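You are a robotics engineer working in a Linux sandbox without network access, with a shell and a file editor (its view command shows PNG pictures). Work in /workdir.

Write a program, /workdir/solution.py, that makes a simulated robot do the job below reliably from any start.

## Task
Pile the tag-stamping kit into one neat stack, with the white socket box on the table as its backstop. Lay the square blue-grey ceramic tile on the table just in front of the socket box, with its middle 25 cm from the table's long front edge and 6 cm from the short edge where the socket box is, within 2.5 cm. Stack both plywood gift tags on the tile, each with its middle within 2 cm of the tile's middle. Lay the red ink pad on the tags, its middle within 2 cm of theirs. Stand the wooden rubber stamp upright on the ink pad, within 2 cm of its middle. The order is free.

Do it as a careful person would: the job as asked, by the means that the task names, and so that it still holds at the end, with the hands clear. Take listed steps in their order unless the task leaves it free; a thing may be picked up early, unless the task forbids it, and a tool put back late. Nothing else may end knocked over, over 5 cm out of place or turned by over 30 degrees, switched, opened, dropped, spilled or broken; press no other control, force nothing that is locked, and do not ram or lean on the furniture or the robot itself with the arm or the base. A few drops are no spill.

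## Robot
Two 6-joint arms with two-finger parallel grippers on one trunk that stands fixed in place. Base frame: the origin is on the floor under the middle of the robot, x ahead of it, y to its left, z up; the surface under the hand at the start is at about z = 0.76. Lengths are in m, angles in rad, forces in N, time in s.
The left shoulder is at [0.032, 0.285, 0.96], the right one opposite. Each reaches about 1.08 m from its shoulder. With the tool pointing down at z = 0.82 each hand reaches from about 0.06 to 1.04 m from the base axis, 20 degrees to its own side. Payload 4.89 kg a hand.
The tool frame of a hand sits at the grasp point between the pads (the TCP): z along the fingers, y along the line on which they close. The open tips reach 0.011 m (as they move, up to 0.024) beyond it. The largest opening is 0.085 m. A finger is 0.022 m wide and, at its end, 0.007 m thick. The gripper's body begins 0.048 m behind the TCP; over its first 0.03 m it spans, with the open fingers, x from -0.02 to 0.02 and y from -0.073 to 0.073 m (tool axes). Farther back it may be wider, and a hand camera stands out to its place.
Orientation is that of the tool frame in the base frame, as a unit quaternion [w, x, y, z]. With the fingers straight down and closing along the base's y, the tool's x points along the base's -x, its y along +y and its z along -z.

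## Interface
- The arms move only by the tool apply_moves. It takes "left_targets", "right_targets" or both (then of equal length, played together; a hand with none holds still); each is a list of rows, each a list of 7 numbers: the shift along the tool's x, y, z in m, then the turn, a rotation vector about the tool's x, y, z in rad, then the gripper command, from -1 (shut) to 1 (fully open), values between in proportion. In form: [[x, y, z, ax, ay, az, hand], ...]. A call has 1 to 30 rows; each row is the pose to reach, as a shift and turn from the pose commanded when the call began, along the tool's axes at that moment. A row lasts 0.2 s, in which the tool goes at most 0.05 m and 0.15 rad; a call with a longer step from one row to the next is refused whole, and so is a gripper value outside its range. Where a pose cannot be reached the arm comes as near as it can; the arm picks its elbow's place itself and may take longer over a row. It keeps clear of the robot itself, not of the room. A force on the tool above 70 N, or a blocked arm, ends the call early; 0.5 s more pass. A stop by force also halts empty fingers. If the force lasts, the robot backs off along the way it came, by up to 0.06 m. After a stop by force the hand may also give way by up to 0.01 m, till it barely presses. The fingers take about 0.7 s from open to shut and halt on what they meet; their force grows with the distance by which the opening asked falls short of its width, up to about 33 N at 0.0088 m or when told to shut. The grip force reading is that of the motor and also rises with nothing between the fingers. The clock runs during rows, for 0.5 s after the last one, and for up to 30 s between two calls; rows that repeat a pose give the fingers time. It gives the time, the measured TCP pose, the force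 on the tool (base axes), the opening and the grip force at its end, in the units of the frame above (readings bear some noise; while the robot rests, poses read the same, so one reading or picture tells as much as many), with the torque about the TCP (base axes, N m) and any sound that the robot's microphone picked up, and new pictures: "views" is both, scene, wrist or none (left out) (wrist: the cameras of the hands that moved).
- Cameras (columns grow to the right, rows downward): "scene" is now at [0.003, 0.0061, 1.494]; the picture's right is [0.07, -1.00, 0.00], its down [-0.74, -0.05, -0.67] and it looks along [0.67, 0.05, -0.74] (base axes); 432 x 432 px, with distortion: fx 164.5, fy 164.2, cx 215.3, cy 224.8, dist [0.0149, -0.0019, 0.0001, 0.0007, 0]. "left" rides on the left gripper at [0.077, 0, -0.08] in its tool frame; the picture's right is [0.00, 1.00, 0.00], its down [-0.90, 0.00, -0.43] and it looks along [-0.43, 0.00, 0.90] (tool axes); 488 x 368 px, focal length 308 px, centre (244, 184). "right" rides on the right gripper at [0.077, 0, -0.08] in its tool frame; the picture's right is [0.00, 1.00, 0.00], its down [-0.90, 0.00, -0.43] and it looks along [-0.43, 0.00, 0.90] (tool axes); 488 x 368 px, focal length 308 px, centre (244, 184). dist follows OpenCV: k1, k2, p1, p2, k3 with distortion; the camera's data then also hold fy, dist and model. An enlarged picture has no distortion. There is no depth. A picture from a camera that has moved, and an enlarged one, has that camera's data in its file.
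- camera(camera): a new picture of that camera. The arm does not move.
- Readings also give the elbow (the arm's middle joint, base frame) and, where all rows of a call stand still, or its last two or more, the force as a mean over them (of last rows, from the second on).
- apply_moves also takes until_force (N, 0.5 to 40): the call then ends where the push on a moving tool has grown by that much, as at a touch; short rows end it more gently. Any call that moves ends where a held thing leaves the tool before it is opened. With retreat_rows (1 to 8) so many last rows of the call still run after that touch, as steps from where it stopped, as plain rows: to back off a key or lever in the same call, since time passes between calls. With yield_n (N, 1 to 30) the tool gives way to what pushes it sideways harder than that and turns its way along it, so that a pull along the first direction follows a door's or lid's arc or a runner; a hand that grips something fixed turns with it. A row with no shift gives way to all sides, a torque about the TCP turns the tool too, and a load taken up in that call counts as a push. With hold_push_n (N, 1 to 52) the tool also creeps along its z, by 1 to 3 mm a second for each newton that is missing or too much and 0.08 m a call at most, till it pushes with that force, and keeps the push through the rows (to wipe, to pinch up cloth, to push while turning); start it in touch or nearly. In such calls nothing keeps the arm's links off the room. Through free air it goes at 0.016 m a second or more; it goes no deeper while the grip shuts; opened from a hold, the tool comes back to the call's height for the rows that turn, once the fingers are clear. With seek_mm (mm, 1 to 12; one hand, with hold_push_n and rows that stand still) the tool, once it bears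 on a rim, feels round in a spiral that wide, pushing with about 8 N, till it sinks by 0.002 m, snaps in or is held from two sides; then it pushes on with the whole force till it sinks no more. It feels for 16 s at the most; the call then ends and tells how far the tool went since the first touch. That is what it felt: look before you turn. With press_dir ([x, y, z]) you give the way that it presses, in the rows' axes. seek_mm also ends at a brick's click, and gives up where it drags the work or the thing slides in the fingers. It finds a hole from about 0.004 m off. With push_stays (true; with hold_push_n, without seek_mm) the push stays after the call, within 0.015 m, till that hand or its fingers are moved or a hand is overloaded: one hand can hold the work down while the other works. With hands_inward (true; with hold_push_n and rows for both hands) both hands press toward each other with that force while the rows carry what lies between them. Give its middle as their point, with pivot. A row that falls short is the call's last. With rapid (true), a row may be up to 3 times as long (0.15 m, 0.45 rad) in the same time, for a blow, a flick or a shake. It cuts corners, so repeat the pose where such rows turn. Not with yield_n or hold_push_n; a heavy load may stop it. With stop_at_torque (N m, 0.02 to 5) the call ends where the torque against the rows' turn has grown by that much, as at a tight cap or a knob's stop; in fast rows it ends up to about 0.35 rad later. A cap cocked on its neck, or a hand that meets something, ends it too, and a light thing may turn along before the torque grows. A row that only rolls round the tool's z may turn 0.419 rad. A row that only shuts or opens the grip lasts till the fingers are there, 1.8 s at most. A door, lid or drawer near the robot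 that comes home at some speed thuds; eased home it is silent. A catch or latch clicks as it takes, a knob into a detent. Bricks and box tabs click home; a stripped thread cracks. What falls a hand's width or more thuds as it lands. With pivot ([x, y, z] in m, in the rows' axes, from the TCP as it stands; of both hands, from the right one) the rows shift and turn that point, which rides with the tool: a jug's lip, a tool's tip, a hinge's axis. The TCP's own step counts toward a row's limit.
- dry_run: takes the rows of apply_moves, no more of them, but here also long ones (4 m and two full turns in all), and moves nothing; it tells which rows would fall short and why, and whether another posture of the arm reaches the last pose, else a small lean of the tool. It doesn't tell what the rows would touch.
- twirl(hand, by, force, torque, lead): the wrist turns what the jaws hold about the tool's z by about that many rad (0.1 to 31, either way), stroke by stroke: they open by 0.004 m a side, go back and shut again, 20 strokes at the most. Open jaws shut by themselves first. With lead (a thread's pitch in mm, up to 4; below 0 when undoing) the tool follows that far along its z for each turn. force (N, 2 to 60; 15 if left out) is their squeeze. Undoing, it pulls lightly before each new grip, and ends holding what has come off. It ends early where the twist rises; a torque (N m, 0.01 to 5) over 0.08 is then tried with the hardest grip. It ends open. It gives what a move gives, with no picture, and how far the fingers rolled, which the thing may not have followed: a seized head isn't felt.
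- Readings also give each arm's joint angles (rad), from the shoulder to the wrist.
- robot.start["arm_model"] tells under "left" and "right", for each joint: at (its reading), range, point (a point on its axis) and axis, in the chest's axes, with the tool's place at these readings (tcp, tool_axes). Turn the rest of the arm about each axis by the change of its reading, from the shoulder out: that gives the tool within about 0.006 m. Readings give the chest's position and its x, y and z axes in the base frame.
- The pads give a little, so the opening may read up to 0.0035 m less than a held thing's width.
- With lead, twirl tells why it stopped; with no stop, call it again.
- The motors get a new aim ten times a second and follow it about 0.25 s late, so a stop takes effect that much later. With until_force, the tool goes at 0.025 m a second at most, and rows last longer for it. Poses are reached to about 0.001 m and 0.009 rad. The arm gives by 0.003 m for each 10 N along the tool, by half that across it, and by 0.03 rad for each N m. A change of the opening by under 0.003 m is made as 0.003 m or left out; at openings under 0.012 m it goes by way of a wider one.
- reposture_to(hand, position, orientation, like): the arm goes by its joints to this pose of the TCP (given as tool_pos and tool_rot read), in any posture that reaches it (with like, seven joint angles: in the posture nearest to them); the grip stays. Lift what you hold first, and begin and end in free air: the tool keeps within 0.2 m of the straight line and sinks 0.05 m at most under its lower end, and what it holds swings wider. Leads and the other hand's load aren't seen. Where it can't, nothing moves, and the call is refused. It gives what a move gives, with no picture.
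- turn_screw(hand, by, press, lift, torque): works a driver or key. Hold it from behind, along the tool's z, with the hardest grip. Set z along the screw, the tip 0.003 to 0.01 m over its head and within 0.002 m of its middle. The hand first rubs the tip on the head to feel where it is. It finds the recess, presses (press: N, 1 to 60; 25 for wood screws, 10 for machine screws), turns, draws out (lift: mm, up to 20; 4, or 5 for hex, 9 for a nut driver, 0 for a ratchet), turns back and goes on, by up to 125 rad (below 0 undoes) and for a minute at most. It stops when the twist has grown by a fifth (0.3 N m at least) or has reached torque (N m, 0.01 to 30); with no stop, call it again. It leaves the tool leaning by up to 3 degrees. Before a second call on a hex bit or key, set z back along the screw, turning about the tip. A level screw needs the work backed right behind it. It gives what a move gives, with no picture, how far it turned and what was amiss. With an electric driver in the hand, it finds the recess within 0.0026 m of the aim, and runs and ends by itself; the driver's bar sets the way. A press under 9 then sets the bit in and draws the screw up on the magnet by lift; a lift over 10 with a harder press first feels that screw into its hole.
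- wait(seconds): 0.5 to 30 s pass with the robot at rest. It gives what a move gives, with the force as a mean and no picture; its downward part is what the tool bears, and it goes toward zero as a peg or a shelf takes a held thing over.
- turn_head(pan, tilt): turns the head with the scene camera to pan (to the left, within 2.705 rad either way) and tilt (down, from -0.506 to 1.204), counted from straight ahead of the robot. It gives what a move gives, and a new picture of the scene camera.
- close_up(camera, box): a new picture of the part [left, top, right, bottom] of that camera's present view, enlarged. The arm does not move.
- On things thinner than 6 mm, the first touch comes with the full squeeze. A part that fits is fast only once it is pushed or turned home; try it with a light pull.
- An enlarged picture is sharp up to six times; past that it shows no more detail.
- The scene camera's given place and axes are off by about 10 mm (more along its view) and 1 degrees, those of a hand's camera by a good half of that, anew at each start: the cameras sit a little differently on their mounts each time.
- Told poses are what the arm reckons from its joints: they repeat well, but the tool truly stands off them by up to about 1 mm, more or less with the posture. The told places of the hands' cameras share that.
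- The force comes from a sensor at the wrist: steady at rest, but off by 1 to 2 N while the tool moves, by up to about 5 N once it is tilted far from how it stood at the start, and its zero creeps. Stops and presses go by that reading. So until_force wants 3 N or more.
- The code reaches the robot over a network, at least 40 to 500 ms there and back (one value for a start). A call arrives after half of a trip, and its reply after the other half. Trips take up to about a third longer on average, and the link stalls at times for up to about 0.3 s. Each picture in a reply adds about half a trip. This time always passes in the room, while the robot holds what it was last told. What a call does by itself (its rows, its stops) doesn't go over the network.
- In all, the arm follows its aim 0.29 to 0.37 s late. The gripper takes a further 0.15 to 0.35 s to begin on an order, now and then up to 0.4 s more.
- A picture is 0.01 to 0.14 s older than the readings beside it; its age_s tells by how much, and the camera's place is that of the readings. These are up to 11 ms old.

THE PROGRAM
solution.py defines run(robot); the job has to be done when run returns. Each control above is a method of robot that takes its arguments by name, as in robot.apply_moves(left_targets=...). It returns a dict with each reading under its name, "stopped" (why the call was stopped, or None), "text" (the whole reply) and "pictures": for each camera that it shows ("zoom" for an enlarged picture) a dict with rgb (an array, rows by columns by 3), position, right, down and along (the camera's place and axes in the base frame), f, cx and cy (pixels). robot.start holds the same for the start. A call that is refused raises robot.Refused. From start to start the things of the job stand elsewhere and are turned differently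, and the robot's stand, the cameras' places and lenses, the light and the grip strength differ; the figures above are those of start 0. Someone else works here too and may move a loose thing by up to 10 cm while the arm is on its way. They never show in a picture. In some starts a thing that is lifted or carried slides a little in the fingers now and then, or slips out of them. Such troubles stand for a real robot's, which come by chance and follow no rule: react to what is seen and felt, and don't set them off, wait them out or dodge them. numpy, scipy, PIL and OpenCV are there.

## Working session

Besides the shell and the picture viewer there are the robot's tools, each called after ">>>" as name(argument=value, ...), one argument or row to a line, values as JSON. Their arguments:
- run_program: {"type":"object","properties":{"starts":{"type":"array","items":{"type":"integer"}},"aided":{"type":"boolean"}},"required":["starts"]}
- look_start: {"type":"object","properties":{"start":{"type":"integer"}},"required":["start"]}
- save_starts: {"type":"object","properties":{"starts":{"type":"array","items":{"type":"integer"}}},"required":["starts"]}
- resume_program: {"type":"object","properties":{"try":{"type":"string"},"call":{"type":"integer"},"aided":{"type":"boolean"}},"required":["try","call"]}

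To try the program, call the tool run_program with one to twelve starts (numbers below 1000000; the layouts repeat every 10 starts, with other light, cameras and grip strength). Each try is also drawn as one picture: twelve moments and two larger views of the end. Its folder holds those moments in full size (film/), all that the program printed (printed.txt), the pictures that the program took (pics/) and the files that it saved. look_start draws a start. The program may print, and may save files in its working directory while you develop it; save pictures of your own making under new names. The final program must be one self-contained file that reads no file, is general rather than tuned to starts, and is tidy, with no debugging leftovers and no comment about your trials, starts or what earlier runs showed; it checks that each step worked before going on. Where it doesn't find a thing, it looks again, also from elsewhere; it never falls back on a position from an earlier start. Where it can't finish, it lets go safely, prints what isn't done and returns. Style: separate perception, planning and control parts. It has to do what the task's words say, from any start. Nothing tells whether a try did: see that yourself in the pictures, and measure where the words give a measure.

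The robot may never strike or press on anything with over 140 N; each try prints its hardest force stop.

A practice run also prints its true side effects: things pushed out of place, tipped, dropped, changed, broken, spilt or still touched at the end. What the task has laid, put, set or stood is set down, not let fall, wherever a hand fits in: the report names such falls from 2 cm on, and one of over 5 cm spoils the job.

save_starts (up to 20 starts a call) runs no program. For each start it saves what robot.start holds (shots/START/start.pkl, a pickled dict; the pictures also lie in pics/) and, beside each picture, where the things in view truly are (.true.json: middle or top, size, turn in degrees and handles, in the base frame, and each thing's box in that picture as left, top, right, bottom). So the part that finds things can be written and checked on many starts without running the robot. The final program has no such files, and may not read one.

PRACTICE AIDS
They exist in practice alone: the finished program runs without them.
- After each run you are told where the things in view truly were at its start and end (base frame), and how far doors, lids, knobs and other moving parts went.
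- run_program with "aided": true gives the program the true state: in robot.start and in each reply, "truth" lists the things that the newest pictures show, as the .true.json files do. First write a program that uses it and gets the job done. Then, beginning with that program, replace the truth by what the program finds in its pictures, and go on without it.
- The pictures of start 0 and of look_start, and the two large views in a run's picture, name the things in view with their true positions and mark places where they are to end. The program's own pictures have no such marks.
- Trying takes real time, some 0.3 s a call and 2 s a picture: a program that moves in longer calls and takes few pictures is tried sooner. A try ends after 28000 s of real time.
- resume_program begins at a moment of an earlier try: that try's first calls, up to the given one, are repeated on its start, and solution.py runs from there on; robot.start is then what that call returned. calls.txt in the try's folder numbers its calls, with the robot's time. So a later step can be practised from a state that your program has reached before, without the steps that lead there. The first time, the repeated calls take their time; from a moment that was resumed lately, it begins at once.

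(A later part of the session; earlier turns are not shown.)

>>> run_program(
  starts=[20,21,22,23,24,25,26,27,28,29],
  aided=true,
)

```text
start 20: the program ran to its end; ended at 1237 s after 630 calls; force stops 0; side effects: none; picture: runs/013_start20/film.png
truly, at the start (base frame, m): drip tile middle [0.718, 0.046, 0.763], turned -135.0 degrees; craft table top top [1.248, 0.166, 0.76], turned -135.0 degrees; plywood gift tag middle [0.634, -0.125, 0.761], turned -135.0 degrees; plywood gift tag middle [0.556, -0.071, 0.761], turned -135.0 degrees; ink pad middle [0.994, 0.119, 0.767], turned -135.0 degrees; rubber stamp middle [0.739, -0.052, 0.792], turned -135.0 degrees; glue gun plug middle [0.757, -0.262, 0.803], turned -135.0 degrees; glue gun cord middle [0.908, -0.313, 0.768]; tumbler middle [0.841, -0.728, 0.866], turned -135.0 degrees
truly, at the end (base frame, m): drip tile middle [0.697, -0.204, 0.763], turned 45.0 degrees; craft table top top [1.248, 0.166, 0.76], turned -135.0 degrees; plywood gift tag middle [0.684, -0.194, 0.77], turned 134.0 degrees; plywood gift tag middle [0.686, -0.202, 0.767], turned 137.0 degrees; ink pad middle [0.681, -0.21, 0.779], turned 135.0 degrees; rubber stamp middle [0.739, -0.052, 0.792], turned -135.0 degrees; pencil middle [0.378, -0.689, 0.824], turned -132.0 degrees; foam bud middle [0.392, -0.767, 0.839], turned -135.0 degrees; foam bud middle [0.428, -0.803, 0.839], turned -135.0 degrees; foam bud tray middle [0.41, -0.82, 0.835], turned -135.0 degrees
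truly, parts that move: glue gun switch turns from -12 (shut) to 12 (open) degrees: 12 at the start, 12 to 12 on the way, 12 at the end; loaded glue stick slides from 0 (shut) to 62 (open) mm: 0 at the start, 0 to 0 on the way, 0 at the end
  0 -9],1 t11 |  tag MOVED 4 to (0.051 0.253 0.008) e[-1 -2  0],1 t0
  #467  tag e[ 0  0 -9],2 t11
  #471  tag e[ 0  0 -9],2 t11
#472 carry right gift tag (0.057 0.205 0.002) h137 l-15 o68 off9 -> STACK+0(0.052 0.259 0.011) h135 z0.021
  #477 in hand [  3.7  -0.7 -10.5] 1.0 e[ 1 -1  1],0 t11
  down dz -8.6
  #485  tag e[ 3 -5  0],0 t0
  #489  tag MOVED 9 to (0.050 0.209 0.002) e[-2  0 -9],-0 t0 |  tag e[ 3 -5  0],0 t0
  #492  tag e[ 1  0 -9],0 t0
#493 carry right gift tag (0.050 0.209 0.002) h-45 l-10 o75 off-20 -> (0.060 0.070 0.002) h-45 z0.016
  #498 in hand [  2.1  -1.3 -10.8] 0.0 e[-2  0  2],0 t0
  #503  tag e[ 3 -5  0],0 t0
  #505  tag MOVED 8 to (0.051 0.247 0.008) e[-2  1  0],0 t0
#514 carry right gift tag (0.051 0.249 0.008) h135 l10 o68 off0 -> STACK+0(0.054 0.260 0.008) h-45 z0.020
Setback: the jaws stopped at 0.041 m instead of 0.050 m
  #519 tile MOVED 7 to (0.050 0.254 0.003) e[-4  3 -1],-0 t0 |  tag MOVED 5 to (0.053 0.245 0.008) e[-1  1 -4],-1 t9
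#526 carry right gift tag (0.061 0.070 0.002) h-45 l-10 o68 off-0 -> STACK+0(0.050 0.254 0.011) h135 z0.021
Setback: the load slipped out of the fingers
  #537 tile MOVED 6 to (0.050 0.260 0.003) e[ 0 -2 -1],0 t0 |  tag MOVED 7 to (0.045 0.206 0.011) e[ 2 -3  1],-1 t9 |  tag e[ 0  1 -5],-1 t9
  #540  tag MOVED 13 to (0.043 0.197 0.001) e[-6  2 -8],4 t9
  #541  tag MOVED 7 to (0.048 0.202 0.001) e[ 0  2 -8],9 t9 |  tag MOVED 13 to (0.047 0.257 0.007) e[  5 -12  -5],8 t9
  #544  tag e[ 1  2 -8],11 t9 |  tag MOVED 15 to (0.051 0.272 0.007) e[ 18 -19  -5],13 t9
Setback: something has been moved
  #547  tag e[ 0  2 -8],9 t9 |  tag e[  5 -10  -5],7 t9
  #550  tag e[ 0  2 -8],9 t9 |  tag e[ 2 -7 -5],8 t9
  #552  tag e[ 0  2 -8],10 t9
#553 carry right gift tag (0.048 0.202 0.001) h-35 l-10 o68 off-10 -> STACK+0(0.049 0.260 0.011) h135 z0.021
  #559 in hand [ 9.9 -1.2  1. ] 1.0 e[ 12 -12  -7],1 t10
  #567  tag MOVED 9 to (0.047 0.251 0.011) e[2 1 3],-6 t0
#576 carry left ink pad (0.490 0.241 0.007) h35 l30 o85 off4 -> (0.420 0.170 0.007) h35 z0.016
  #581 in hand [19.5 -0.6 -1.6] 2.0 e[-14 -11  -9],3 t0
  #587  pad e[-17 -14   0],1 t0
  #589  pad MOVED 23 to (0.443 0.174 0.007) e[2 0 0],0 t0
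#593 carry left ink pad (0.443 0.172 0.007) h42 l0 o78 off0 -> STACK-12(0.048 0.251 0.019) h-45 z0.024
  down dz 2.4
#613 carry left ink pad (0.037 0.251 0.019) h-45 l0 o78 off-0 -> STACK-12(0.048 0.251 0.019) h-45 z0.026
Stopped because too many steps came to nothing. Not on the stack: ink pad, stamp.
calls 631 cpu 83

start 21: the program ran to its end; ended at 840 s after 446 calls; force stops 0; side effects: none; picture: runs/013_start21/film.png
truly, at the start (base frame, m): drip tile middle [0.815, 0.09, 0.763], turned -135.0 degrees; craft table top top [1.354, 0.202, 0.76], turned -135.0 degrees; plywood gift tag middle [0.836, -0.025, 0.761], turned -135.0 degrees; plywood gift tag middle [0.729, -0.043, 0.761], turned -135.0 degrees; ink pad middle [1.064, 0.189, 0.767], turned -135.0 degrees; rubber stamp middle [0.929, 0.067, 0.792], turned -135.0 degrees; glue gun plug middle [0.863, -0.226, 0.803], turned -135.0 degrees; glue gun cord middle [1.014, -0.278, 0.768]
truly, at the end (base frame, m): drip tile middle [0.79, -0.159, 0.763], turned 45.0 degrees; craft table top top [1.354, 0.202, 0.76], turned -135.0 degrees; plywood gift tag middle [0.79, -0.16, 0.77], turned 135.0 degrees; ink pad middle [0.79, -0.159, 0.779], turned 135.0 degrees; rubber stamp middle [0.784, -0.158, 0.819], turned 135.0 degrees; pencil middle [0.484, -0.654, 0.824], turned -132.0 degrees; foam bud middle [0.499, -0.732, 0.839], turned -135.0 degrees; foam bud middle [0.463, -0.767, 0.839], turned -135.0 degrees; foam bud middle [0.534, -0.767, 0.839], turned -135.0 degrees; foam bud tray middle [0.516, -0.785, 0.835], turned -135.0 degrees; foam bud middle [0.499, -0.802, 0.839], turned -135.0 degrees; foam bud middle [0.569, -0.802, 0.839], turned -135.0 degrees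; foam bud middle [0.534, -0.838, 0.839], turned -135.0 degrees
truly, parts that move: loaded glue stick slides from 0 (shut) to 62 (open) mm: 0 at the start, 0 to 0 on the way, 0 at the end
07) h-44 l10 o68 off0 -> STACK+0(0.047 0.245 0.007) h-45 z0.020
Setback: the jaws stopped at 0.039 m instead of 0.050 m
  #229  tag MOVED 8 to (0.045 0.220 0.007) e[ 3 -5  2],0 t9
  #233  tag e[ 5 -7  2],-1 t9
#234 carry right gift tag (0.045 0.220 0.007) h-45 l10 o68 off0 -> STACK+0(0.047 0.246 0.007) h-45 z0.020
Setback: the jaws stopped at 0.038 m instead of 0.050 m
#246 slide right gift tag (0.045 0.214 0.007) h18 l0 o40 by [-0.002 -0.04   0.   ]
  #251 tile MOVED 35 to (0.046 0.211 0.003) e[-2  0  2],0 t0 |  tag MOVED 34 to (0.083 0.094 0.001) e[-1 -1  1],1 t2 |  tag MOVED 5 to (0.044 0.179 0.007) e[ 0 -1  2],3 t8
  #254  tag MOVED 4 to (0.044 0.184 0.007) e[ 3 -4  2],0 t8
  #257  tag e[ 4 -6  2],-1 t8
#258 carry right gift tag (0.044 0.184 0.007) h-45 l10 o68 off0 -> (0.160 0.170 0.001) h-45 z0.018
Setback: the jaws stopped at 0.038 m instead of 0.050 m
  #267  tag MOVED 4 to (0.045 0.177 0.007) e[-2  0  2],1 t8
#271 carry right gift tag (0.045 0.177 0.007) h136 l10 o68 off0 -> (0.180 0.170 0.001) h136 z0.018
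  down dz -2.1
  #280  tag MOVED 79 to (0.163 0.081 0.001) e[-1 -1  3],-0 t0
#287 slide right tile (0.046 0.212 0.003) h13 l0 o40 by [ 0.01  -0.023  0.   ]
#298 slide right tile (0.057 0.190 0.003) h14 l0 o40 by [0.025 0.001 0.   ]
#309 carry right tile (0.081 0.191 0.003) h44 l0 o85 off0 -> STACK+0(0.047 0.243 0.003) h-45 z0.016
  #313 STOP stopped in row 12 (right hand): the held thing left the tool; the commanded pose is now the measured one
Setback: the load slipped out of the fingers
#322 slide right tile (0.060 0.193 0.003) h28 l0 o40 by [ 0.011 -0.023  0.   ]
#333 carry right tile (0.072 0.171 0.003) h-2 l0 o85 off0 -> STACK+0(0.047 0.243 0.003) h-45 z0.016
  down dz -3.1
#352 carry right gift tag (0.180 0.169 0.001) h-44 l10 o68 off0 -> STACK+0(0.046 0.242 0.007) h-45 z0.018
  down dz -2.1
#371 carry right gift tag (0.162 0.080 0.001) h-11 l10 o68 off0 -> STACK+0(0.046 0.242 0.010) h-45 z0.021
  down dz -2.7
  #389  pad e[-4  0  3],0 t0
#394 carry left ink pad (0.484 0.188 0.007) h25 l40 o85 off6 -> (0.180 0.190 0.007) h25 z0.028
  #399 in hand [ 5.3  4.4 -2.6] 2.0 e[-14  -5   0],12 t0
  #404  pad MOVED 14 to (0.193 0.197 0.007) e[-1  0  3],0 t0 | tamp e[-3 -2  3],-0 t0
#411 carry right ink pad (0.194 0.198 0.007) h33 l0 o78 off-0 -> STACK-10(0.046 0.242 0.019) h-45 z0.024
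  down dz -3.6
#431 carry left stamp (0.306 0.181 0.032) h45 l15 o44 off2 -> STACK+0(0.045 0.237 0.059) h-45 z0.039
  down dz 2.7
The kit is stacked.
calls 447 cpu 74

start 22: the program ran to its end; ended at 293 s after 127 calls; force stops 0; side effects: none; picture: runs/013_start22/film.png
truly, at the start (base frame, m): drip tile middle [0.894, 0.187, 0.763], turned -135.0 degrees; craft table top top [1.283, 0.202, 0.76], turned -135.0 degrees; plywood gift tag middle [0.908, 0.067, 0.761], turned -135.0 degrees; plywood gift tag middle [0.62, 0.002, 0.761], turned -135.0 degrees; ink pad middle [0.975, 0.299, 0.767], turned -135.0 degrees; rubber stamp middle [0.807, 0.165, 0.792], turned -135.0 degrees; glue gun plug middle [0.792, -0.226, 0.803], turned -135.0 degrees; glue gun cord middle [0.944, -0.278, 0.768]
truly, at the end (base frame, m): drip tile middle [0.72, -0.156, 0.763], turned -135.0 degrees; craft table top top [1.283, 0.202, 0.76], turned -135.0 degrees; plywood gift tag middle [0.722, -0.156, 0.77], turned 135.0 degrees; plywood gift tag middle [0.722, -0.156, 0.767], turned 134.0 degrees; ink pad middle [0.72, -0.155, 0.779], turned 135.0 degrees; rubber stamp middle [0.715, -0.157, 0.819], turned 135.0 degrees; pencil middle [0.414, -0.654, 0.824], turned -132.0 degrees; foam bud middle [0.428, -0.732, 0.839], turned -135.0 degrees; foam bud middle [0.463, -0.767, 0.839], turned -135.0 degrees; foam bud middle [0.393, -0.767, 0.839], turned -135.0 degrees; foam bud tray middle [0.446, -0.785, 0.835], turned -135.0 degrees; foam bud middle [0.428, -0.802, 0.839], turned -135.0 degrees; foam bud middle [0.499, -0.802, 0.839], turned -135.0 degrees
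truly, parts that move: glue gun switch turns from -12 (shut) to 12 (open) degrees: 12 at the start, 12 to 12 on the way, 12 at the end
survey z 0.7600 site [0.047 0.243] corner [ 0.5155 -0.0199] 
  #31 tile MOVED 37 to (0.430 0.155 0.003) e[-2  6  0],-2 t0
  #32 tile MOVED 22 to (0.432 0.176 0.003) e[ 3 -3  0],0 t0
#36 carry left tile (0.432 0.176 0.003) h-44 l5 o85 off0 -> STACK+0(0.047 0.243 0.003) h-45 z0.016
  #41 in hand [ 1.7 -1.  -2.1] -0.0 e[ 2 -2  0],1 t1
#55 carry left gift tag (0.092 0.060 0.001) h45 l10 o68 off0 -> STACK+0(0.048 0.242 0.007) h-45 z0.018
#74 carry left gift tag (0.341 0.218 0.001) h45 l10 o68 off0 -> STACK+0(0.048 0.242 0.010) h-45 z0.021
#93 carry left ink pad (0.554 0.101 0.007) h45 l5 o78 off0 -> STACK-16(0.049 0.242 0.019) h-45 z0.024
#113 carry left stamp (0.339 0.077 0.032) h45 l0 o44 off0 -> STACK+0(0.045 0.240 0.059) h-45 z0.039
The kit is stacked.
calls 128 cpu 39

start 23: the program ran to its end; ended at 347 s after 147 calls; force stops 0; side effects: none; picture: runs/013_start23/film.png
truly, at the start (base frame, m): drip tile middle [0.846, 0.099, 0.763], turned 135.0 degrees; craft table top top [1.319, 0.166, 0.76], turned -135.0 degrees; plywood gift tag middle [0.725, -0.128, 0.761], turned -135.0 degrees; plywood gift tag middle [0.661, -0.009, 0.761], turned -135.0 degrees; ink pad middle [0.808, -0.052, 0.767], turned -135.0 degrees; rubber stamp middle [0.911, 0.069, 0.792], turned -135.0 degrees; glue gun plug middle [0.827, -0.261, 0.803], turned -135.0 degrees; glue gun cord middle [0.979, -0.313, 0.768]
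truly, at the end (base frame, m): drip tile middle [0.754, -0.195, 0.763], turned 135.0 degrees; craft table top top [1.319, 0.166, 0.76], turned -135.0 degrees; plywood gift tag middle [0.756, -0.195, 0.77], turned 135.0 degrees; plywood gift tag middle [0.755, -0.196, 0.767], turned 134.0 degrees; ink pad middle [0.754, -0.195, 0.779], turned 135.0 degrees; rubber stamp middle [0.752, -0.195, 0.819], turned 135.0 degrees; pencil middle [0.449, -0.689, 0.824], turned -132.0 degrees; foam bud middle [0.463, -0.767, 0.839], turned -135.0 degrees; foam bud middle [0.499, -0.802, 0.839], turned -135.0 degrees; foam bud tray middle [0.481, -0.82, 0.835], turned -135.0 degrees
truly, parts that move: glue gun switch turns from -12 (shut) to 12 (open) degrees: 12 at the start, 12 to 12 on the way, 12 at the end
survey z 0.7595 site [0.047 0.243] corner [ 0.5504 -0.0552] 
#35 carry right gift tag (0.073 0.174 0.001) h45 l10 o68 off0 -> (0.220 0.070 0.001) h-45 z0.028
#53 carry left tile (0.319 0.099 0.003) h-45 l5 o85 off0 -> STACK+0(0.047 0.243 0.003) h-45 z0.016
  #68  tag MOVED 27 to (0.201 0.052 0.001) e[-26   0   0],-89 t0
  #69  tag MOVED 28 to (0.220 0.073 0.001) e[2 0 0],0 t0
#72 carry left gift tag (0.111 0.047 0.001) h45 l10 o68 off0 -> STACK+0(0.047 0.243 0.007) h-45 z0.018
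#91 carry left gift tag (0.220 0.070 0.001) h-45 l10 o68 off0 -> STACK+0(0.047 0.243 0.010) h-45 z0.021
#112 carry right ink pad (0.185 0.179 0.007) h45 l0 o78 off-0 -> STACK-11(0.047 0.243 0.019) h-45 z0.024
#132 carry left stamp (0.342 0.167 0.032) h44 l5 o44 off0 -> STACK+0(0.045 0.241 0.059) h-45 z0.039
  down dz 6.7
The kit is stacked.
calls 148 cpu 43

start 24: the program ran to its end; ended at 415 s after 216 calls; force stops 0; side effects: none; picture: runs/013_start24/film.png
truly, at the start (base frame, m): drip tile middle [0.937, 0.159, 0.763], turned -135.0 degrees; craft table top top [1.319, 0.166, 0.76], turned -135.0 degrees; plywood gift tag middle [0.941, -0.057, 0.761], turned -135.0 degrees; plywood gift tag middle [0.77, -0.05, 0.761], turned -135.0 degrees; ink pad middle [1.027, 0.031, 0.767], turned -135.0 degrees; rubber stamp middle [0.863, 0.192, 0.792], turned -135.0 degrees; glue gun plug middle [0.827, -0.262, 0.803], turned -135.0 degrees
truly, at the end (base frame, m): drip tile middle [0.756, -0.192, 0.763], turned -135.0 degrees; craft table top top [1.319, 0.166, 0.76], turned -135.0 degrees; plywood gift tag middle [0.756, -0.192, 0.77], turned 135.0 degrees; plywood gift tag middle [0.756, -0.193, 0.767], turned 135.0 degrees; ink pad middle [0.754, -0.192, 0.779], turned 135.0 degrees; rubber stamp middle [0.753, -0.192, 0.819], turned 135.0 degrees; pencil middle [0.449, -0.689, 0.824], turned -132.0 degrees; foam bud middle [0.463, -0.767, 0.839], turned -135.0 degrees; foam bud middle [0.428, -0.803, 0.839], turned -135.0 degrees; foam bud middle [0.499, -0.803, 0.839], turned -135.0 degrees; foam bud tray middle [0.481, -0.82, 0.835], turned -135.0 degrees; foam bud middle [0.463, -0.838, 0.839], turned -135.0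 degrees; foam bud middle [0.534, -0.838, 0.839], turned -135.0 degrees
truly, parts that move: glue gun switch turns from -12 (shut) to 12 (open) degrees: 12 at the start, 12 to 12 on the way, 12 at the end; glue gun trigger slides from 0 (shut) to 10 (open) mm: -0 at the start, -0 to -0 on the way, -0 at the end
survey z 0.7597 site [0.047 0.243] corner [ 0.5523 -0.0573] 
#36 carry left tile (0.424 0.123 0.003) h-45 l5 o85 off0 -> STACK+0(0.047 0.243 0.003) h-45 z0.016
#55 carry left gift tag (0.159 0.149 0.001) h45 l10 o68 off0 -> STACK+0(0.047 0.242 0.007) h-45 z0.018
#77 carry right gift tag (0.276 0.277 0.001) h45 l10 o68 off0 -> STACK+0(0.047 0.242 0.010) h-45 z0.021
  #81 STOP stopped in row 9 (right hand): the held thing left the tool; the commanded pose is now the measured one
Setback: the load slipped out of the fingers
  #84  tag MOVED 35 to (0.200 0.217 0.001) e[1 0 0],1 t0
#90 carry right gift tag (0.200 0.217 0.001) h23 l10 o68 off0 -> STACK+0(0.047 0.242 0.010) h-45 z0.021
#109 carry right ink pad (0.398 0.275 0.007) h-135 l-45 o85 off-0 -> (0.240 0.210 0.007) h-90 z0.016
Setback: nothing was felt under the hand
Setback: the arm fell short of its pose
#122 carry right ink pad (0.401 0.275 0.007) h45 l40 o85 off-9 -> (0.240 0.170 0.007) h45 z0.016
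  #126 STOP stopped in row 6 (right hand): the held thing left the tool; the commanded pose is now the measured one
Setback: the load slipped out of the fingers
  #129  pad MOVED 55 to (0.378 0.260 0.007) e[4 2 0],0 t0
#135 carry right ink pad (0.378 0.259 0.007) h46 l40 o85 off6 -> (0.240 0.210 0.007) h46 z0.016
  #140 in hand [ 24.6   7.7 -11.7] -0.0 e[-21 -11  -2],0 t2
  down dz 5.6
  #148  pad MOVED 28 to (0.267 0.218 0.007) e[2 1 0],1 t0
#154 carry right ink pad (0.267 0.218 0.007) h46 l5 o78 off0 -> STACK-16(0.047 0.241 0.019) h-45 z0.024
  #158 STOP stopped in row 7 (right hand): the held thing left the tool; the commanded pose is now the measured one
Setback: the load slipped out of the fingers
  #161  pad MOVED 31 to (0.222 0.205 0.007) e[2 0 0],1 t0
#167 carry right ink pad (0.222 0.205 0.007) h29 l0 o78 off0 -> STACK-16(0.047 0.241 0.019) h-45 z0.024
  #172 in hand [-0.4 -0.2  5.6] 0.0 e[ 2 -2 -1],0 t3
  down dz 6.3
#188 carry left stamp (0.396 0.044 0.032) h44 l5 o44 off0 -> STACK+0(0.045 0.237 0.059) h-45 z0.039
  #192 STOP stopped in row 8 (left hand): the held thing left the tool; the commanded pose is now the measured one
Setback: the load slipped out of the fingers
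  #195 tamp MOVED 64 to (0.337 0.066 0.032) e[ 0 -1  0],1 t0
#201 carry left stamp (0.337 0.066 0.032) h30 l5 o44 off0 -> STACK+0(0.045 0.237 0.059) h-45 z0.039
  down dz 3.7
The kit is stacked.
calls 217 cpu 43

start 25: the program ran to its end; ended at 950 s after 510 calls; force stops 0; side effects: none; picture: runs/013_start25/film.png
truly, at the start (base frame, m): drip tile middle [0.743, 0.021, 0.763], turned -135.0 degrees; craft table top top [1.283, 0.131, 0.76], turned -135.0 degrees; plywood gift tag middle [0.689, -0.115, 0.761], turned -135.0 degrees; plywood gift tag middle [0.602, -0.075, 0.761], turned -135.0 degrees; ink pad middle [0.823, 0.106, 0.767], turned -135.0 degrees; rubber stamp middle [0.907, -0.111, 0.792], turned -135.0 degrees; glue gun plug middle [0.792, -0.297, 0.803], turned -135.0 degrees; glue gun cord middle [0.944, -0.348, 0.768]
truly, at the end (base frame, m): drip tile middle [0.713, -0.218, 0.763], turned 42.0 degrees; craft table top top [1.283, 0.131, 0.76], turned -135.0 degrees; plywood gift tag middle [0.715, -0.216, 0.767], turned 133.0 degrees; ink pad middle [0.711, -0.215, 0.779], turned 135.0 degrees; rubber stamp middle [0.712, -0.214, 0.819], turned 136.0 degrees; pencil middle [0.414, -0.725, 0.824], turned -132.0 degrees; foam bud middle [0.428, -0.802, 0.839], turned -135.0 degrees; foam bud middle [0.463, -0.838, 0.839], turned -135.0 degrees; foam bud tray middle [0.446, -0.856, 0.835], turned -135.0 degrees
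truly, parts that move: glue gun switch turns from -12 (shut) to 12 (open) degrees: 12 at the start, 12 to 12 on the way, 12 at the end; glue gun trigger slides from 0 (shut) to 10 (open) mm: -0 at the start, -0 to -0 on the way, -0 at the end
tback: something has been moved
  #308 tile MOVED 4 to (0.040 0.254 0.003) e[-3  3  2],-0 t0
  #312 tile MOVED 4 to (0.039 0.258 0.003) e[ 0 -1  2],-0 t0
#316 slide right tile (0.039 0.258 0.003) h-15 l0 o40 by [ 0.035 -0.083  0.   ]
#327 carry right tile (0.074 0.176 0.003) h45 l0 o85 off-0 -> STACK+0(0.047 0.243 0.003) h-45 z0.016
  down dz -2.5
#346 carry right gift tag (0.180 0.189 0.001) h-44 l10 o68 off0 -> STACK+0(0.047 0.242 0.007) h-45 z0.018
  #351 in hand [-0.2 -0.7 -3. ] 0.0 e[-2  1  4],-0 t0
  down dz -2.1
  #359 tile MOVED 10 to (0.045 0.252 0.003) e[-1  0  2],-0 t0
#365 carry right gift tag (0.128 0.092 0.001) h43 l10 o68 off0 -> STACK+0(0.045 0.252 0.010) h-45 z0.021
Setback: the load slipped out of the fingers
  #375  tag MOVED 7 to (0.037 0.202 0.010) e[-1  1  3],-0 t0
#381 carry right gift tag (0.037 0.202 0.010) h-41 l10 o68 off0 -> STACK+0(0.045 0.252 0.010) h-45 z0.023
Setback: the jaws stopped at 0.038 m instead of 0.050 m
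#392 carry right gift tag (0.037 0.200 0.010) h-37 l10 o68 off0 -> STACK+0(0.045 0.252 0.010) h-45 z0.021
  #395 STOP stopped in row 2 (right hand): the held thing left the tool; the commanded pose is now the measured one
Setback: the load slipped out of the fingers
  #398  tag MOVED 12 to (0.038 0.200 0.010) e[-2  0  3],-1 t0
#404 slide right gift tag (0.039 0.201 0.010) h22 l0 o40 by [ 0.007 -0.024  0.   ]
  #409 tile MOVED 23 to (0.051 0.230 0.003) e[0 0 2],0 t0 |  tag MOVED 9 to (0.045 0.178 0.001) e[-2  0 -6],0 t0
  #411  tag MOVED 20 to (0.053 0.220 0.007) e[ 3 -2  3],2 t0
  #412  tag e[-2  0 -6],0 t0
#416 carry right gift tag (0.051 0.217 0.007) h-38 l10 o68 off0 -> STACK+0(0.051 0.230 0.007) h-45 z0.020
  #420 in hand [-2.3 -1.5 -2. ] -0.0 e[ 1 -2  4],2 t0
  #433  tag MOVED 14 to (0.055 0.187 0.001) e[ 1  3 -6],0 t0
  #436  tag e[ 1  3 -6],0 t0
  #438  tag e[ 1  3 -6],0 t0
#439 carry right gift tag (0.055 0.187 0.001) h-44 l10 o75 off-19 -> (0.160 0.170 0.001) h-44 z0.016
  #444 in hand [ -1.1  -0.4 -11.8] 1.0 e[-1  1  3],1 t5
  down dz -2.0
#455 carry right gift tag (0.160 0.170 0.001) h-44 l10 o68 off0 -> STACK+0(0.050 0.231 0.010) h-45 z0.021
  down dz -1.9
  #468  tag e[-2  3  3],-2 t0
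  #472  pad e[2 4 3],0 t0
  #474  pad e[2 4 3],0 t0
#475 carry left ink pad (0.362 0.078 0.007) h45 l0 o78 off0 -> STACK-16(0.053 0.228 0.019) h-45 z0.024
  down dz -3.7
#496 carry right stamp (0.263 0.292 0.032) h45 l0 o44 off0 -> STACK+0(0.053 0.227 0.059) h-45 z0.039
  down dz -3.1
The kit is stacked.
calls 511 cpu 65

start 26: the program ran to its end; ended at 567 s after 297 calls; force stops 0; side effects: none; picture: runs/013_start26/film.png
truly, at the start (base frame, m): drip tile middle [0.822, 0.013, 0.763], turned -135.0 degrees; craft table top top [1.319, 0.166, 0.76], turned -135.0 degrees; plywood gift tag middle [0.733, -0.104, 0.761], turned -135.0 degrees; plywood gift tag middle [0.688, -0.074, 0.761], turned -135.0 degrees; ink pad middle [1.022, 0.126, 0.767], turned -135.0 degrees; rubber stamp middle [0.779, 0.098, 0.792], turned -135.0 degrees; glue gun plug middle [0.827, -0.262, 0.803], turned -135.0 degrees; glue gun cord middle [0.979, -0.313, 0.768]
truly, at the end (base frame, m): drip tile middle [0.722, -0.148, 0.763], turned -108.0 degrees; craft table top top [1.319, 0.166, 0.76], turned -135.0 degrees; plywood gift tag middle [0.714, -0.089, 0.767], turned 139.0 degrees; plywood gift tag middle [0.718, -0.146, 0.767], turned 165.0 degrees; ink pad middle [1.022, 0.126, 0.767], turned -135.0 degrees; rubber stamp middle [0.779, 0.098, 0.792], turned -135.0 degrees; pencil middle [0.449, -0.689, 0.824], turned -132.0 degrees; foam bud middle [0.463, -0.767, 0.839], turned -135.0 degrees; foam bud middle [0.499, -0.803, 0.839], turned -135.0 degrees; foam bud tray middle [0.481, -0.82, 0.835], turned -135.0 degrees; foam bud middle [0.534, -0.838, 0.839], turned -135.0 degrees
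truly, parts that move: loaded glue stick slides from 0 (shut) to 62 (open) mm: 0 at the start, 0 to 0 on the way, 0 at the end; glue gun trigger slides from 0 (shut) to 10 (open) mm: -0 at the start, -0 to -0 on the way, -0 at the end
 -5 -4],1 t0
  #238  tag MOVED 8 to (0.061 0.185 0.001) e[ 3 -7 -4],0 t0
  #239  tag e[ 3 -2 -4],1 t7
  #242  tag MOVED 4 to (0.107 0.137 0.001) e[ 5  2 -4],5 t7 |  tag MOVED 14 to (0.070 0.195 0.001) e[17 -8 -4],1 t0
  #244  tag MOVED 6 to (0.101 0.140 0.001) e[ 3 -4 -4],3 t7 |  tag MOVED 14 to (0.061 0.184 0.001) e[ 3 -7 -4],0 t0
  #245  tag e[ 3 -1 -4],1 t7
  #248  tag MOVED 4 to (0.107 0.137 0.001) e[ 5  2 -4],5 t7 |  tag MOVED 14 to (0.070 0.195 0.001) e[17 -8 -4],1 t0
  #250  tag MOVED 7 to (0.101 0.140 0.001) e[ 3 -4 -4],3 t7 |  tag MOVED 14 to (0.061 0.184 0.001) e[ 3 -7 -4],0 t0
  #251  tag e[ 3 -1 -4],1 t7
  #254  tag MOVED 4 to (0.107 0.137 0.001) e[ 5  2 -4],5 t7 |  tag MOVED 14 to (0.070 0.195 0.001) e[17 -8 -4],1 t0
  #256  tag MOVED 6 to (0.101 0.140 0.001) e[ 3 -4 -4],3 t7 |  tag MOVED 14 to (0.061 0.185 0.001) e[ 3 -7 -4],0 t0
  #257  tag e[ 3 -1 -4],1 t7 |  tag e[ 3 -9 -4],2 t0
  #260  tag e[ 3  1 -4],1 t7 |  tag MOVED 9 to (0.068 0.189 0.001) e[11 -5 -4],1 t0
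  #262  tag MOVED 8 to (0.061 0.184 0.001) e[ 3 -7 -4],1 t0
  #263  tag e[ 3 -1 -4],1 t7 |  tag e[  3 -10  -4],0 t0
  #266  tag e[ 4  2 -4],4 t7 |  tag MOVED 11 to (0.068 0.190 0.001) e[12 -5 -4],1 t0
  #268  tag MOVED 9 to (0.061 0.184 0.001) e[ 3 -7 -4],1 t0
  #269  tag e[ 3 -2 -4],1 t7
  #272  tag MOVED 4 to (0.107 0.137 0.001) e[ 5  2 -4],5 t7 |  tag MOVED 14 to (0.070 0.195 0.001) e[17 -8 -4],1 t0
  #274  tag MOVED 7 to (0.101 0.140 0.001) e[ 3 -4 -4],3 t7 |  tag MOVED 14 to (0.061 0.184 0.001) e[ 3 -7 -4],0 t0
  #275  tag e[ 3 -1 -4],1 t7 |  tag e[ 3 -9 -4],2 t0
  #278  tag e[ 4  1 -4],4 t7 |  tag MOVED 10 to (0.068 0.190 0.001) e[12 -6 -4],1 t0
  #280  tag MOVED 9 to (0.061 0.184 0.001) e[ 3 -7 -4],0 t0
  #281  tag e[ 3 -2 -4],1 t7
  #284  tag MOVED 4 to (0.107 0.137 0.001) e[ 5  2 -4],5 t7 |  tag MOVED 14 to (0.070 0.196 0.001) e[17 -8 -4],1 t0
  #286  tag MOVED 7 to (0.101 0.139 0.001) e[ 3 -4 -4],3 t7 |  tag MOVED 14 to (0.061 0.185 0.001) e[ 3 -7 -4],0 t0
  #287  tag e[ 3 -2 -4],1 t7
  #290  tag MOVED 4 to (0.107 0.137 0.001) e[ 5  2 -4],5 t7 |  tag MOVED 13 to (0.070 0.195 0.001) e[17 -8 -4],1 t0
  #292  tag MOVED 7 to (0.101 0.140 0.001) e[ 3 -4 -4],3 t7 |  tag MOVED 13 to (0.061 0.185 0.001) e[ 3 -7 -4],1 t0
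  #293  tag e[ 3 -2 -4],1 t7
  #296  tag MOVED 5 to (0.107 0.137 0.001) e[ 6  2 -4],5 t7 |  tag MOVED 14 to (0.070 0.196 0.001) e[17 -8 -4],1 t0
Stopped because too many steps came to nothing. Not on the stack: gift tag, gift tag, ink pad, stamp.
calls 298 cpu 191

start 27: the program ran to its end; ended at 321 s after 146 calls; force stops 0; side effects: none; picture: runs/013_start27/film.png
truly, at the start (base frame, m): drip tile middle [0.841, 0.064, 0.763], turned -135.0 degrees; craft table top top [1.354, 0.202, 0.76], turned -135.0 degrees; plywood gift tag middle [0.868, -0.039, 0.761], turned -135.0 degrees; plywood gift tag middle [0.679, 0.009, 0.761], turned -135.0 degrees; ink pad middle [1.017, 0.287, 0.767], turned -135.0 degrees; rubber stamp middle [0.783, -0.065, 0.792], turned -135.0 degrees; glue gun plug middle [0.863, -0.226, 0.803], turned -135.0 degrees
truly, at the end (base frame, m): drip tile middle [0.79, -0.159, 0.763], turned -135.0 degrees; craft table top top [1.354, 0.202, 0.76], turned -135.0 degrees; plywood gift tag middle [0.792, -0.16, 0.767], turned 135.0 degrees; ink pad middle [0.79, -0.158, 0.779], turned 135.0 degrees; rubber stamp middle [0.788, -0.16, 0.819], turned 134.0 degrees; pencil middle [0.484, -0.654, 0.824], turned -132.0 degrees; foam bud middle [0.499, -0.732, 0.839], turned -135.0 degrees; foam bud middle [0.463, -0.767, 0.839], turned -135.0 degrees; foam bud middle [0.534, -0.767, 0.839], turned -135.0 degrees; foam bud tray middle [0.516, -0.785, 0.835], turned -135.0 degrees; foam bud middle [0.499, -0.802, 0.839], turned -135.0 degrees; foam bud middle [0.569, -0.802, 0.839], turned -135.0 degrees; foam bud middle [0.534, -0.838, 0.839], turned -135.0 degrees
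survey z 0.7600 site [0.047 0.243] corner [ 0.5862 -0.0213] 
#36 carry left stamp (0.108 0.172 0.032) h45 l0 o44 off0 -> (0.340 0.050 0.032) h45 z0.016
  down dz 3.4
#51 carry left tile (0.241 0.123 0.003) h-45 l5 o85 off0 -> STACK+0(0.047 0.243 0.003) h-45 z0.016
  #56 in hand [0.1 0.3 5.4] -0.0 e[ 2 -1 -1],-0 t3
  down dz 4.5
#72 carry right gift tag (0.186 0.214 0.001) h45 l10 o68 off0 -> STACK+0(0.047 0.243 0.007) h-45 z0.018
#91 carry right gift tag (0.087 0.045 0.001) h45 l10 o68 off0 -> STACK+0(0.046 0.242 0.010) h-45 z0.021
#111 carry left ink pad (0.524 0.089 0.007) h45 l25 o78 off3 -> STACK-7(0.047 0.243 0.019) h-45 z0.024
#131 carry left stamp (0.340 0.051 0.032) h45 l5 o44 off0 -> STACK+0(0.045 0.241 0.059) h-45 z0.039
The kit is stacked.
calls 147 cpu 36

start 28: the program ran to its end; ended at 320 s after 149 calls; force stops 0; side effects: none; picture: runs/013_start28/film.png
truly, at the start (base frame, m): drip tile middle [0.824, 0.081, 0.763], turned -135.0 degrees; craft table top top [1.354, 0.202, 0.76], turned -135.0 degrees; plywood gift tag middle [0.89, -0.018, 0.761], turned -135.0 degrees; plywood gift tag middle [0.707, -0.001, 0.761], turned -135.0 degrees; ink pad middle [0.912, 0.181, 0.767], turned -135.0 degrees; rubber stamp middle [0.769, -0.097, 0.792], turned -135.0 degrees; glue gun plug middle [0.863, -0.226, 0.803], turned -135.0 degrees; pencil middle [0.484, -0.654, 0.824], turned -132.0 degrees
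truly, at the end (base frame, m): drip tile middle [0.788, -0.16, 0.763], turned 135.0 degrees; craft table top top [1.354, 0.202, 0.76], turned -135.0 degrees; plywood gift tag middle [0.788, -0.16, 0.767], turned 135.0 degrees; plywood gift tag middle [0.788, -0.161, 0.77], turned 135.0 degrees; ink pad middle [0.788, -0.158, 0.779], turned 135.0 degrees; rubber stamp middle [0.787, -0.158, 0.819], turned 134.0 degrees; pencil middle [0.484, -0.654, 0.824], turned -132.0 degrees; foam bud middle [0.499, -0.732, 0.839], turned -135.0 degrees; foam bud middle [0.463, -0.767, 0.839], turned -135.0 degrees; foam bud middle [0.534, -0.767, 0.839], turned -135.0 degrees; foam bud tray middle [0.516, -0.785, 0.835], turned -135.0 degrees; foam bud middle [0.499, -0.803, 0.839], turned -135.0 degrees; foam bud middle [0.569, -0.803, 0.839], turned -135.0 degrees; foam bud middle [0.534, -0.838, 0.839], turned -135.0 degrees
truly, parts that move: glue gun switch turns from -12 (shut) to 12 (open) degrees: 12 at the start, 12 to 12 on the way, 12 at the end
survey z 0.7599 site [0.047 0.243] corner [ 0.5879 -0.0202] 
#36 carry left stamp (0.074 0.182 0.032) h45 l0 o44 off0 -> (0.480 0.050 0.032) h45 z0.028
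#55 carry right tile (0.242 0.093 0.003) h45 l5 o85 off0 -> STACK+0(0.047 0.243 0.003) h-45 z0.016
#74 carry right gift tag (0.218 0.210 0.001) h45 l10 o68 off0 -> STACK+0(0.046 0.242 0.007) h-45 z0.018
#93 carry right gift tag (0.100 0.069 0.001) h45 l10 o68 off0 -> STACK+0(0.046 0.242 0.010) h-45 z0.021
#113 carry left ink pad (0.372 0.087 0.007) h45 l5 o78 off0 -> STACK-10(0.045 0.241 0.019) h-45 z0.024
#133 carry left stamp (0.479 0.051 0.032) h44 l5 o44 off0 -> STACK+0(0.044 0.237 0.059) h-45 z0.039
The kit is stacked.
calls 150 cpu 44

start 29: the program ran to its end; ended at 452 s after 196 calls; force stops 0; side effects: none; picture: runs/013_start29/film.png
truly, at the start (base frame, m): drip tile middle [0.779, 0.055, 0.763], turned -135.0 degrees; craft table top top [1.319, 0.166, 0.76], turned -135.0 degrees; plywood gift tag middle [0.723, -0.134, 0.761], turned -135.0 degrees; plywood gift tag middle [0.67, -0.1, 0.761], turned -135.0 degrees; ink pad middle [1.091, 0.26, 0.767], turned -135.0 degrees; rubber stamp middle [0.752, -0.033, 0.792], turned -135.0 degrees; glue gun plug middle [0.827, -0.261, 0.803], turned -135.0 degrees; glue gun cord middle [0.979, -0.313, 0.768]
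truly, at the end (base frame, m): drip tile middle [0.755, -0.194, 0.763], turned 135.0 degrees; craft table top top [1.319, 0.166, 0.76], turned -135.0 degrees; plywood gift tag middle [0.755, -0.194, 0.77], turned 135.0 degrees; plywood gift tag middle [0.756, -0.194, 0.767], turned 135.0 degrees; ink pad middle [0.754, -0.193, 0.779], turned 135.0 degrees; rubber stamp middle [0.75, -0.193, 0.819], turned 134.0 degrees; pencil middle [0.449, -0.689, 0.824], turned -132.0 degrees; foam bud middle [0.463, -0.767, 0.839], turned -135.0 degrees; foam bud middle [0.428, -0.802, 0.839], turned -135.0 degrees; foam bud middle [0.499, -0.802, 0.839], turned -135.0 degrees; foam bud tray middle [0.481, -0.82, 0.835], turned -135.0 degrees; foam bud middle [0.463, -0.838, 0.839], turned -135.0 degrees; foam bud middle [0.534, -0.838, 0.839], turned -135.0 degrees
truly, parts that move: loaded glue stick slides from 0 (shut) to 62 (open) mm: 0 at the start, 0 to 0 on the way, 0 at the end
survey z 0.7597 site [0.047 0.243] corner [ 0.5522 -0.0573] 
#34 carry right gift tag (0.068 0.175 0.001) h45 l10 o68 off0 -> (0.220 0.210 0.001) h45 z0.028
Setback: a finger came down on something beside the gift tag
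#44 carry right gift tag (0.068 0.175 0.001) h45 l-10 o68 off-0 -> (0.180 0.210 0.001) h45 z0.042
Setback: a finger came down on something beside the gift tag
#54 slide right gift tag (0.068 0.176 0.001) h-15 l0 o40 by [-0.     0.025  0.   ]
#65 carry right gift tag (0.071 0.198 0.001) h45 l10 o68 off0 -> (0.220 0.210 0.001) h45 z0.042
#81 carry right tile (0.242 0.081 0.003) h45 l0 o85 off-0 -> STACK+0(0.047 0.243 0.003) h-45 z0.028
#101 carry right gift tag (0.054 0.112 0.001) h45 l10 o68 off0 -> STACK+0(0.047 0.242 0.007) h-45 z0.018
#120 carry right gift tag (0.220 0.211 0.001) h44 l10 o68 off0 -> STACK+0(0.046 0.242 0.010) h-45 z0.028
#144 carry left ink pad (0.605 0.160 0.007) h-155 l-45 o85 off-1 -> (0.240 0.230 0.007) h-155 z0.042
#162 carry right ink pad (0.242 0.227 0.007) h45 l0 o78 off-0 -> STACK-13(0.047 0.241 0.019) h-45 z0.028
#182 carry right stamp (0.158 0.124 0.032) h45 l0 o44 off-0 -> STACK+0(0.044 0.237 0.059) h-45 z0.039
The kit is stacked.
calls 197 cpu 71
```

```bash
cd /workdir && for s in 20 21 25 26; do echo "== $s"; head -22 runs/013_start$s/printed.txt | cut -c1-190; done
```

```text
== 20
survey z 0.7592 site [0.047 0.243] corner [ 0.4777 -0.0574] 
  #32  tag MOVED 56 to (0.086 0.209 0.001) e[ 0 -2  0],0 t0 |  tag e[-4 -4  0],0 t0
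#36 carry right gift tag (0.086 0.209 0.001) h63 l10 o68 off0 -> (0.240 0.290 0.001) h-27 z0.042
#52 carry right tile (0.241 0.098 0.003) h45 l0 o85 off0 -> STACK+0(0.047 0.243 0.003) h-45 z0.016
#71 carry right gift tag (0.043 0.066 0.001) h45 l-10 o68 off-0 -> STACK+0(0.048 0.242 0.007) h135 z0.018
Setback: the load slipped out of the fingers
  #81  tag e[-3 -3 -6],-1 t7
  #85  tag e[-3 -3 -6],-1 t7
  #87  tag e[-3 -3 -6],-1 t7
#88 carry right gift tag (0.048 0.203 0.001) h-45 l10 o68 off-10 -> STACK+0(0.050 0.244 0.007) h-45 z0.018
  #93 in hand [ 1.1 -1.1 -7.5] 0.0 e[-3 -1  1],0 t7
  down dz -2.7
  #101 tile MOVED 15 to (0.050 0.259 0.003) e[-1 -1 -1],0 t0
#107 carry right gift tag (0.049 0.225 0.007) h-45 l10 o68 off0 -> STACK+0(0.050 0.259 0.007) h-45 z0.021
#125 carry right gift tag (0.050 0.235 0.007) h-45 l10 o68 off0 -> STACK+0(0.051 0.258 0.007) h-45 z0.020
#143 slide right gift tag (0.051 0.232 0.007) h15 l0 o40 by [ 0.   -0.06  0.  ]
  #148 tile MOVED 58 to (0.049 0.200 0.003) e[-2 -1 -1],0 t0
#154 carry right gift tag (0.052 0.172 0.007) h-45 l10 o68 off0 -> (0.060 0.070 0.001) h-45 z0.018
#169 carry right tile (0.049 0.202 0.003) h46 l0 o85 off0 -> STACK+0(0.047 0.243 0.003) h-45 z0.028
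  #185 tile MOVED 6 to (0.048 0.249 0.003) e[ 3 -4 -1],0 t0
  #187 tile e[ 3 -4 -1],0 t0
#188 carry right gift tag (0.060 0.071 0.001) h-45 l10 o68 off0 -> STACK+0(0.048 0.249 0.007) h-45 z0.018
== 21
survey z 0.7621 site [0.047 0.243] corner [ 0.5847 -0.0218] 
  #30  tag MOVED 68 to (0.123 0.059 0.001) e[-2 -1  3],-0 t0
#34 carry right tile (0.241 0.084 0.003) h45 l0 o85 off0 -> STACK+0(0.047 0.243 0.003) h-45 z0.016
  down dz -3.4
  #51 tamp e[-3 -2  3],0 t0
#54 carry right gift tag (0.173 0.180 0.001) h45 l10 o68 off0 -> STACK+0(0.047 0.242 0.007) h-45 z0.018
  down dz -2.1
  #67 tile MOVED 12 to (0.050 0.254 0.003) e[-1  0  2],0 t0
#73 carry right gift tag (0.047 0.242 0.007) h-45 l10 o68 off0 -> STACK+0(0.050 0.254 0.007) h-45 z0.020
Setback: the jaws stopped at 0.038 m instead of 0.050 m
  #78 tile MOVED 5 to (0.055 0.255 0.003) e[-1  0  2],-0 t0 |  tag MOVED 7 to (0.054 0.242 0.007) e[-2  1  3],-0 t0
#89 carry right gift tag (0.122 0.059 0.001) h25 l10 o68 off0 -> STACK+0(0.055 0.253 0.010) h-45 z0.021
Setback: the load slipped out of the fingers
  #99  tag MOVED 11 to (0.054 0.198 0.001) e[-2  0 -6],0 t0
  #103  tag e[-2  0 -6],0 t0
  #106 tile MOVED 5 to (0.053 0.247 0.003) e[-6  4  2],-1 t0 |  tag MOVED 17 to (0.059 0.182 0.001) e[-10  15  -6],1 t0
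Setback: something has been moved
  #109  tag e[-2  0 -6],0 t0
  #113  tag e[-2  0 -6],0 t0
  #115  tag e[-2  0 -6],0 t0
#116 slide right gift tag (0.051 0.242 0.007) h13 l0 o40 by [ 0.003 -0.06   0.   ]
  #121 tile MOVED 47 to (0.053 0.206 0.003) e[-1 -1  2],0 t0 |  tag MOVED 11 to (0.050 0.193 0.007) e[-1 -1  3],1 t0
== 25
survey z 0.7624 site [0.047 0.243] corner [ 0.514 -0.092] 
  #30  tag MOVED 97 to (0.197 0.174 0.001) e[-1  0  3],-0 t0
#37 carry right tile (0.241 0.083 0.003) h45 l0 o85 off0 -> STACK+0(0.047 0.243 0.003) h-45 z0.016
  down dz -2.7
#56 carry right gift tag (0.197 0.175 0.001) h44 l10 o68 off0 -> STACK+0(0.047 0.243 0.007) h-45 z0.018
Setback: the load slipped out of the fingers
  #67  tag e[-1  3 -3],-0 t8
  #70  tag e[-1  3 -3],-0 t8
  #72  tag e[-1  3 -3],-0 t8
#73 carry right gift tag (0.047 0.203 0.001) h-45 l15 o68 off-9 -> STACK+0(0.047 0.243 0.007) h-45 z0.018
  #78 in hand [-8.8 -0.7 -6.6] 0.0 e[ 2 -3  3],1 t7
  down dz -3.4
  #86 tile MOVED 13 to (0.047 0.256 0.003) e[-2  0  2],-0 t0 |  tag MOVED 5 to (0.047 0.238 0.007) e[-2  1  3],0 t0
#92 carry right gift tag (0.047 0.238 0.007) h-45 l10 o68 off0 -> STACK+0(0.047 0.257 0.007) h-45 z0.020
Setback: the load slipped out of the fingers
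#107 carry right gift tag (0.047 0.204 0.001) h-43 l10 o68 off0 -> STACK+0(0.047 0.257 0.007) h-45 z0.018
  #112 in hand [-5.9 -0.3 -5.9] 0.0 e[ 3 -4  3],0 t6
  down dz -4.7
  #120  tag MOVED 9 to (0.047 0.215 0.001) e[-2  1 -3],0 t7
#126 carry right gift tag (0.047 0.215 0.001) h-45 l-10 o68 off-10 -> STACK+0(0.047 0.258 0.007) h135 z0.018
  #132 in hand [-1.8 -0.4 -9.1] -0.0 e[0 1 3],-0 t7
  down dz -2.1
== 26
survey z 0.7611 site [0.047 0.244] corner [ 0.5464 -0.0677] 
#35 slide right gift tag (0.105 0.160 0.001) h-14 l0 o40 by [0.    0.025 0.   ]
#46 carry right gift tag (0.108 0.182 0.001) h44 l10 o68 off0 -> (0.220 0.250 0.001) h-1 z0.016
#63 carry right tile (0.250 0.143 0.003) h-44 l0 o85 off0 -> STACK+0(0.047 0.244 0.003) h-44 z0.016
#82 carry right gift tag (0.095 0.107 0.001) h46 l10 o68 off0 -> STACK+0(0.046 0.244 0.007) h-44 z0.018
#101 carry right gift tag (0.220 0.251 0.001) h-1 l10 o68 off0 -> STACK+0(0.046 0.244 0.010) h-44 z0.021
  #106 in hand [ 1.1 -0.3  1. ] 0.0 e[ 1 -1  3],-0 t11
  #108 STOP stopped in row 21 (right hand): the held thing left the tool; the commanded pose is now the measured one
Setback: the load slipped out of the fingers
  #111  tag MOVED 9 to (0.047 0.204 0.001) e[ 0 -1 -4],1 t7 |  tag MOVED 37 to (0.009 0.249 0.007) e[ 2 -3  2],1 t0
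#117 slide right gift tag (0.011 0.247 0.007) h46 l0 o40 by [ 0.055 -0.071  0.   ]
  #122  tag MOVED 89 to (0.104 0.136 0.001) e[ 2  1 -4],2 t7 |  tag MOVED 7 to (0.064 0.179 0.001) e[ 1 -1 -4],1 t0
  #124  tag MOVED 6 to (0.061 0.185 0.001) e[ 3 -7 -4],1 t0
  #125  tag e[ 3 -2 -4],1 t7 |  tag MOVED 4 to (0.058 0.188 0.001) e[  3 -11  -4],0 t0
  #128  tag e[ 3  1 -4],3 t7 |  tag MOVED 10 to (0.068 0.188 0.001) e[10 -5 -4],1 t0
  #130  tag MOVED 7 to (0.061 0.185 0.001) e[ 3 -7 -4],0 t0
  #131  tag e[ 3 -2 -4],1 t7 |  tag e[ 3 -7 -4],-0 t0
  #134  tag MOVED 4 to (0.107 0.137 0.001) e[ 5  2 -4],5 t7 |  tag MOVED 13 to (0.070 0.195 0.001) e[17 -8 -4],1 t0
  #136  tag MOVED 6 to (0.101 0.139 0.001) e[ 3 -4 -4],3 t7 |  tag MOVED 13 to (0.061 0.185 0.001) e[ 3 -7 -4],1 t0
  #137  tag e[ 3 -2 -4],1 t7 |  tag e[  3 -10  -4],2 t0
  #139  tag MOVED 6 to (0.059 0.180 0.001) e[-1 -5 -4],-0 t0
  #140  tag e[ 3  1 -4],3 t7 |  tag MOVED 12 to (0.068 0.189 0.001) e[11 -5 -4],1 t0
```

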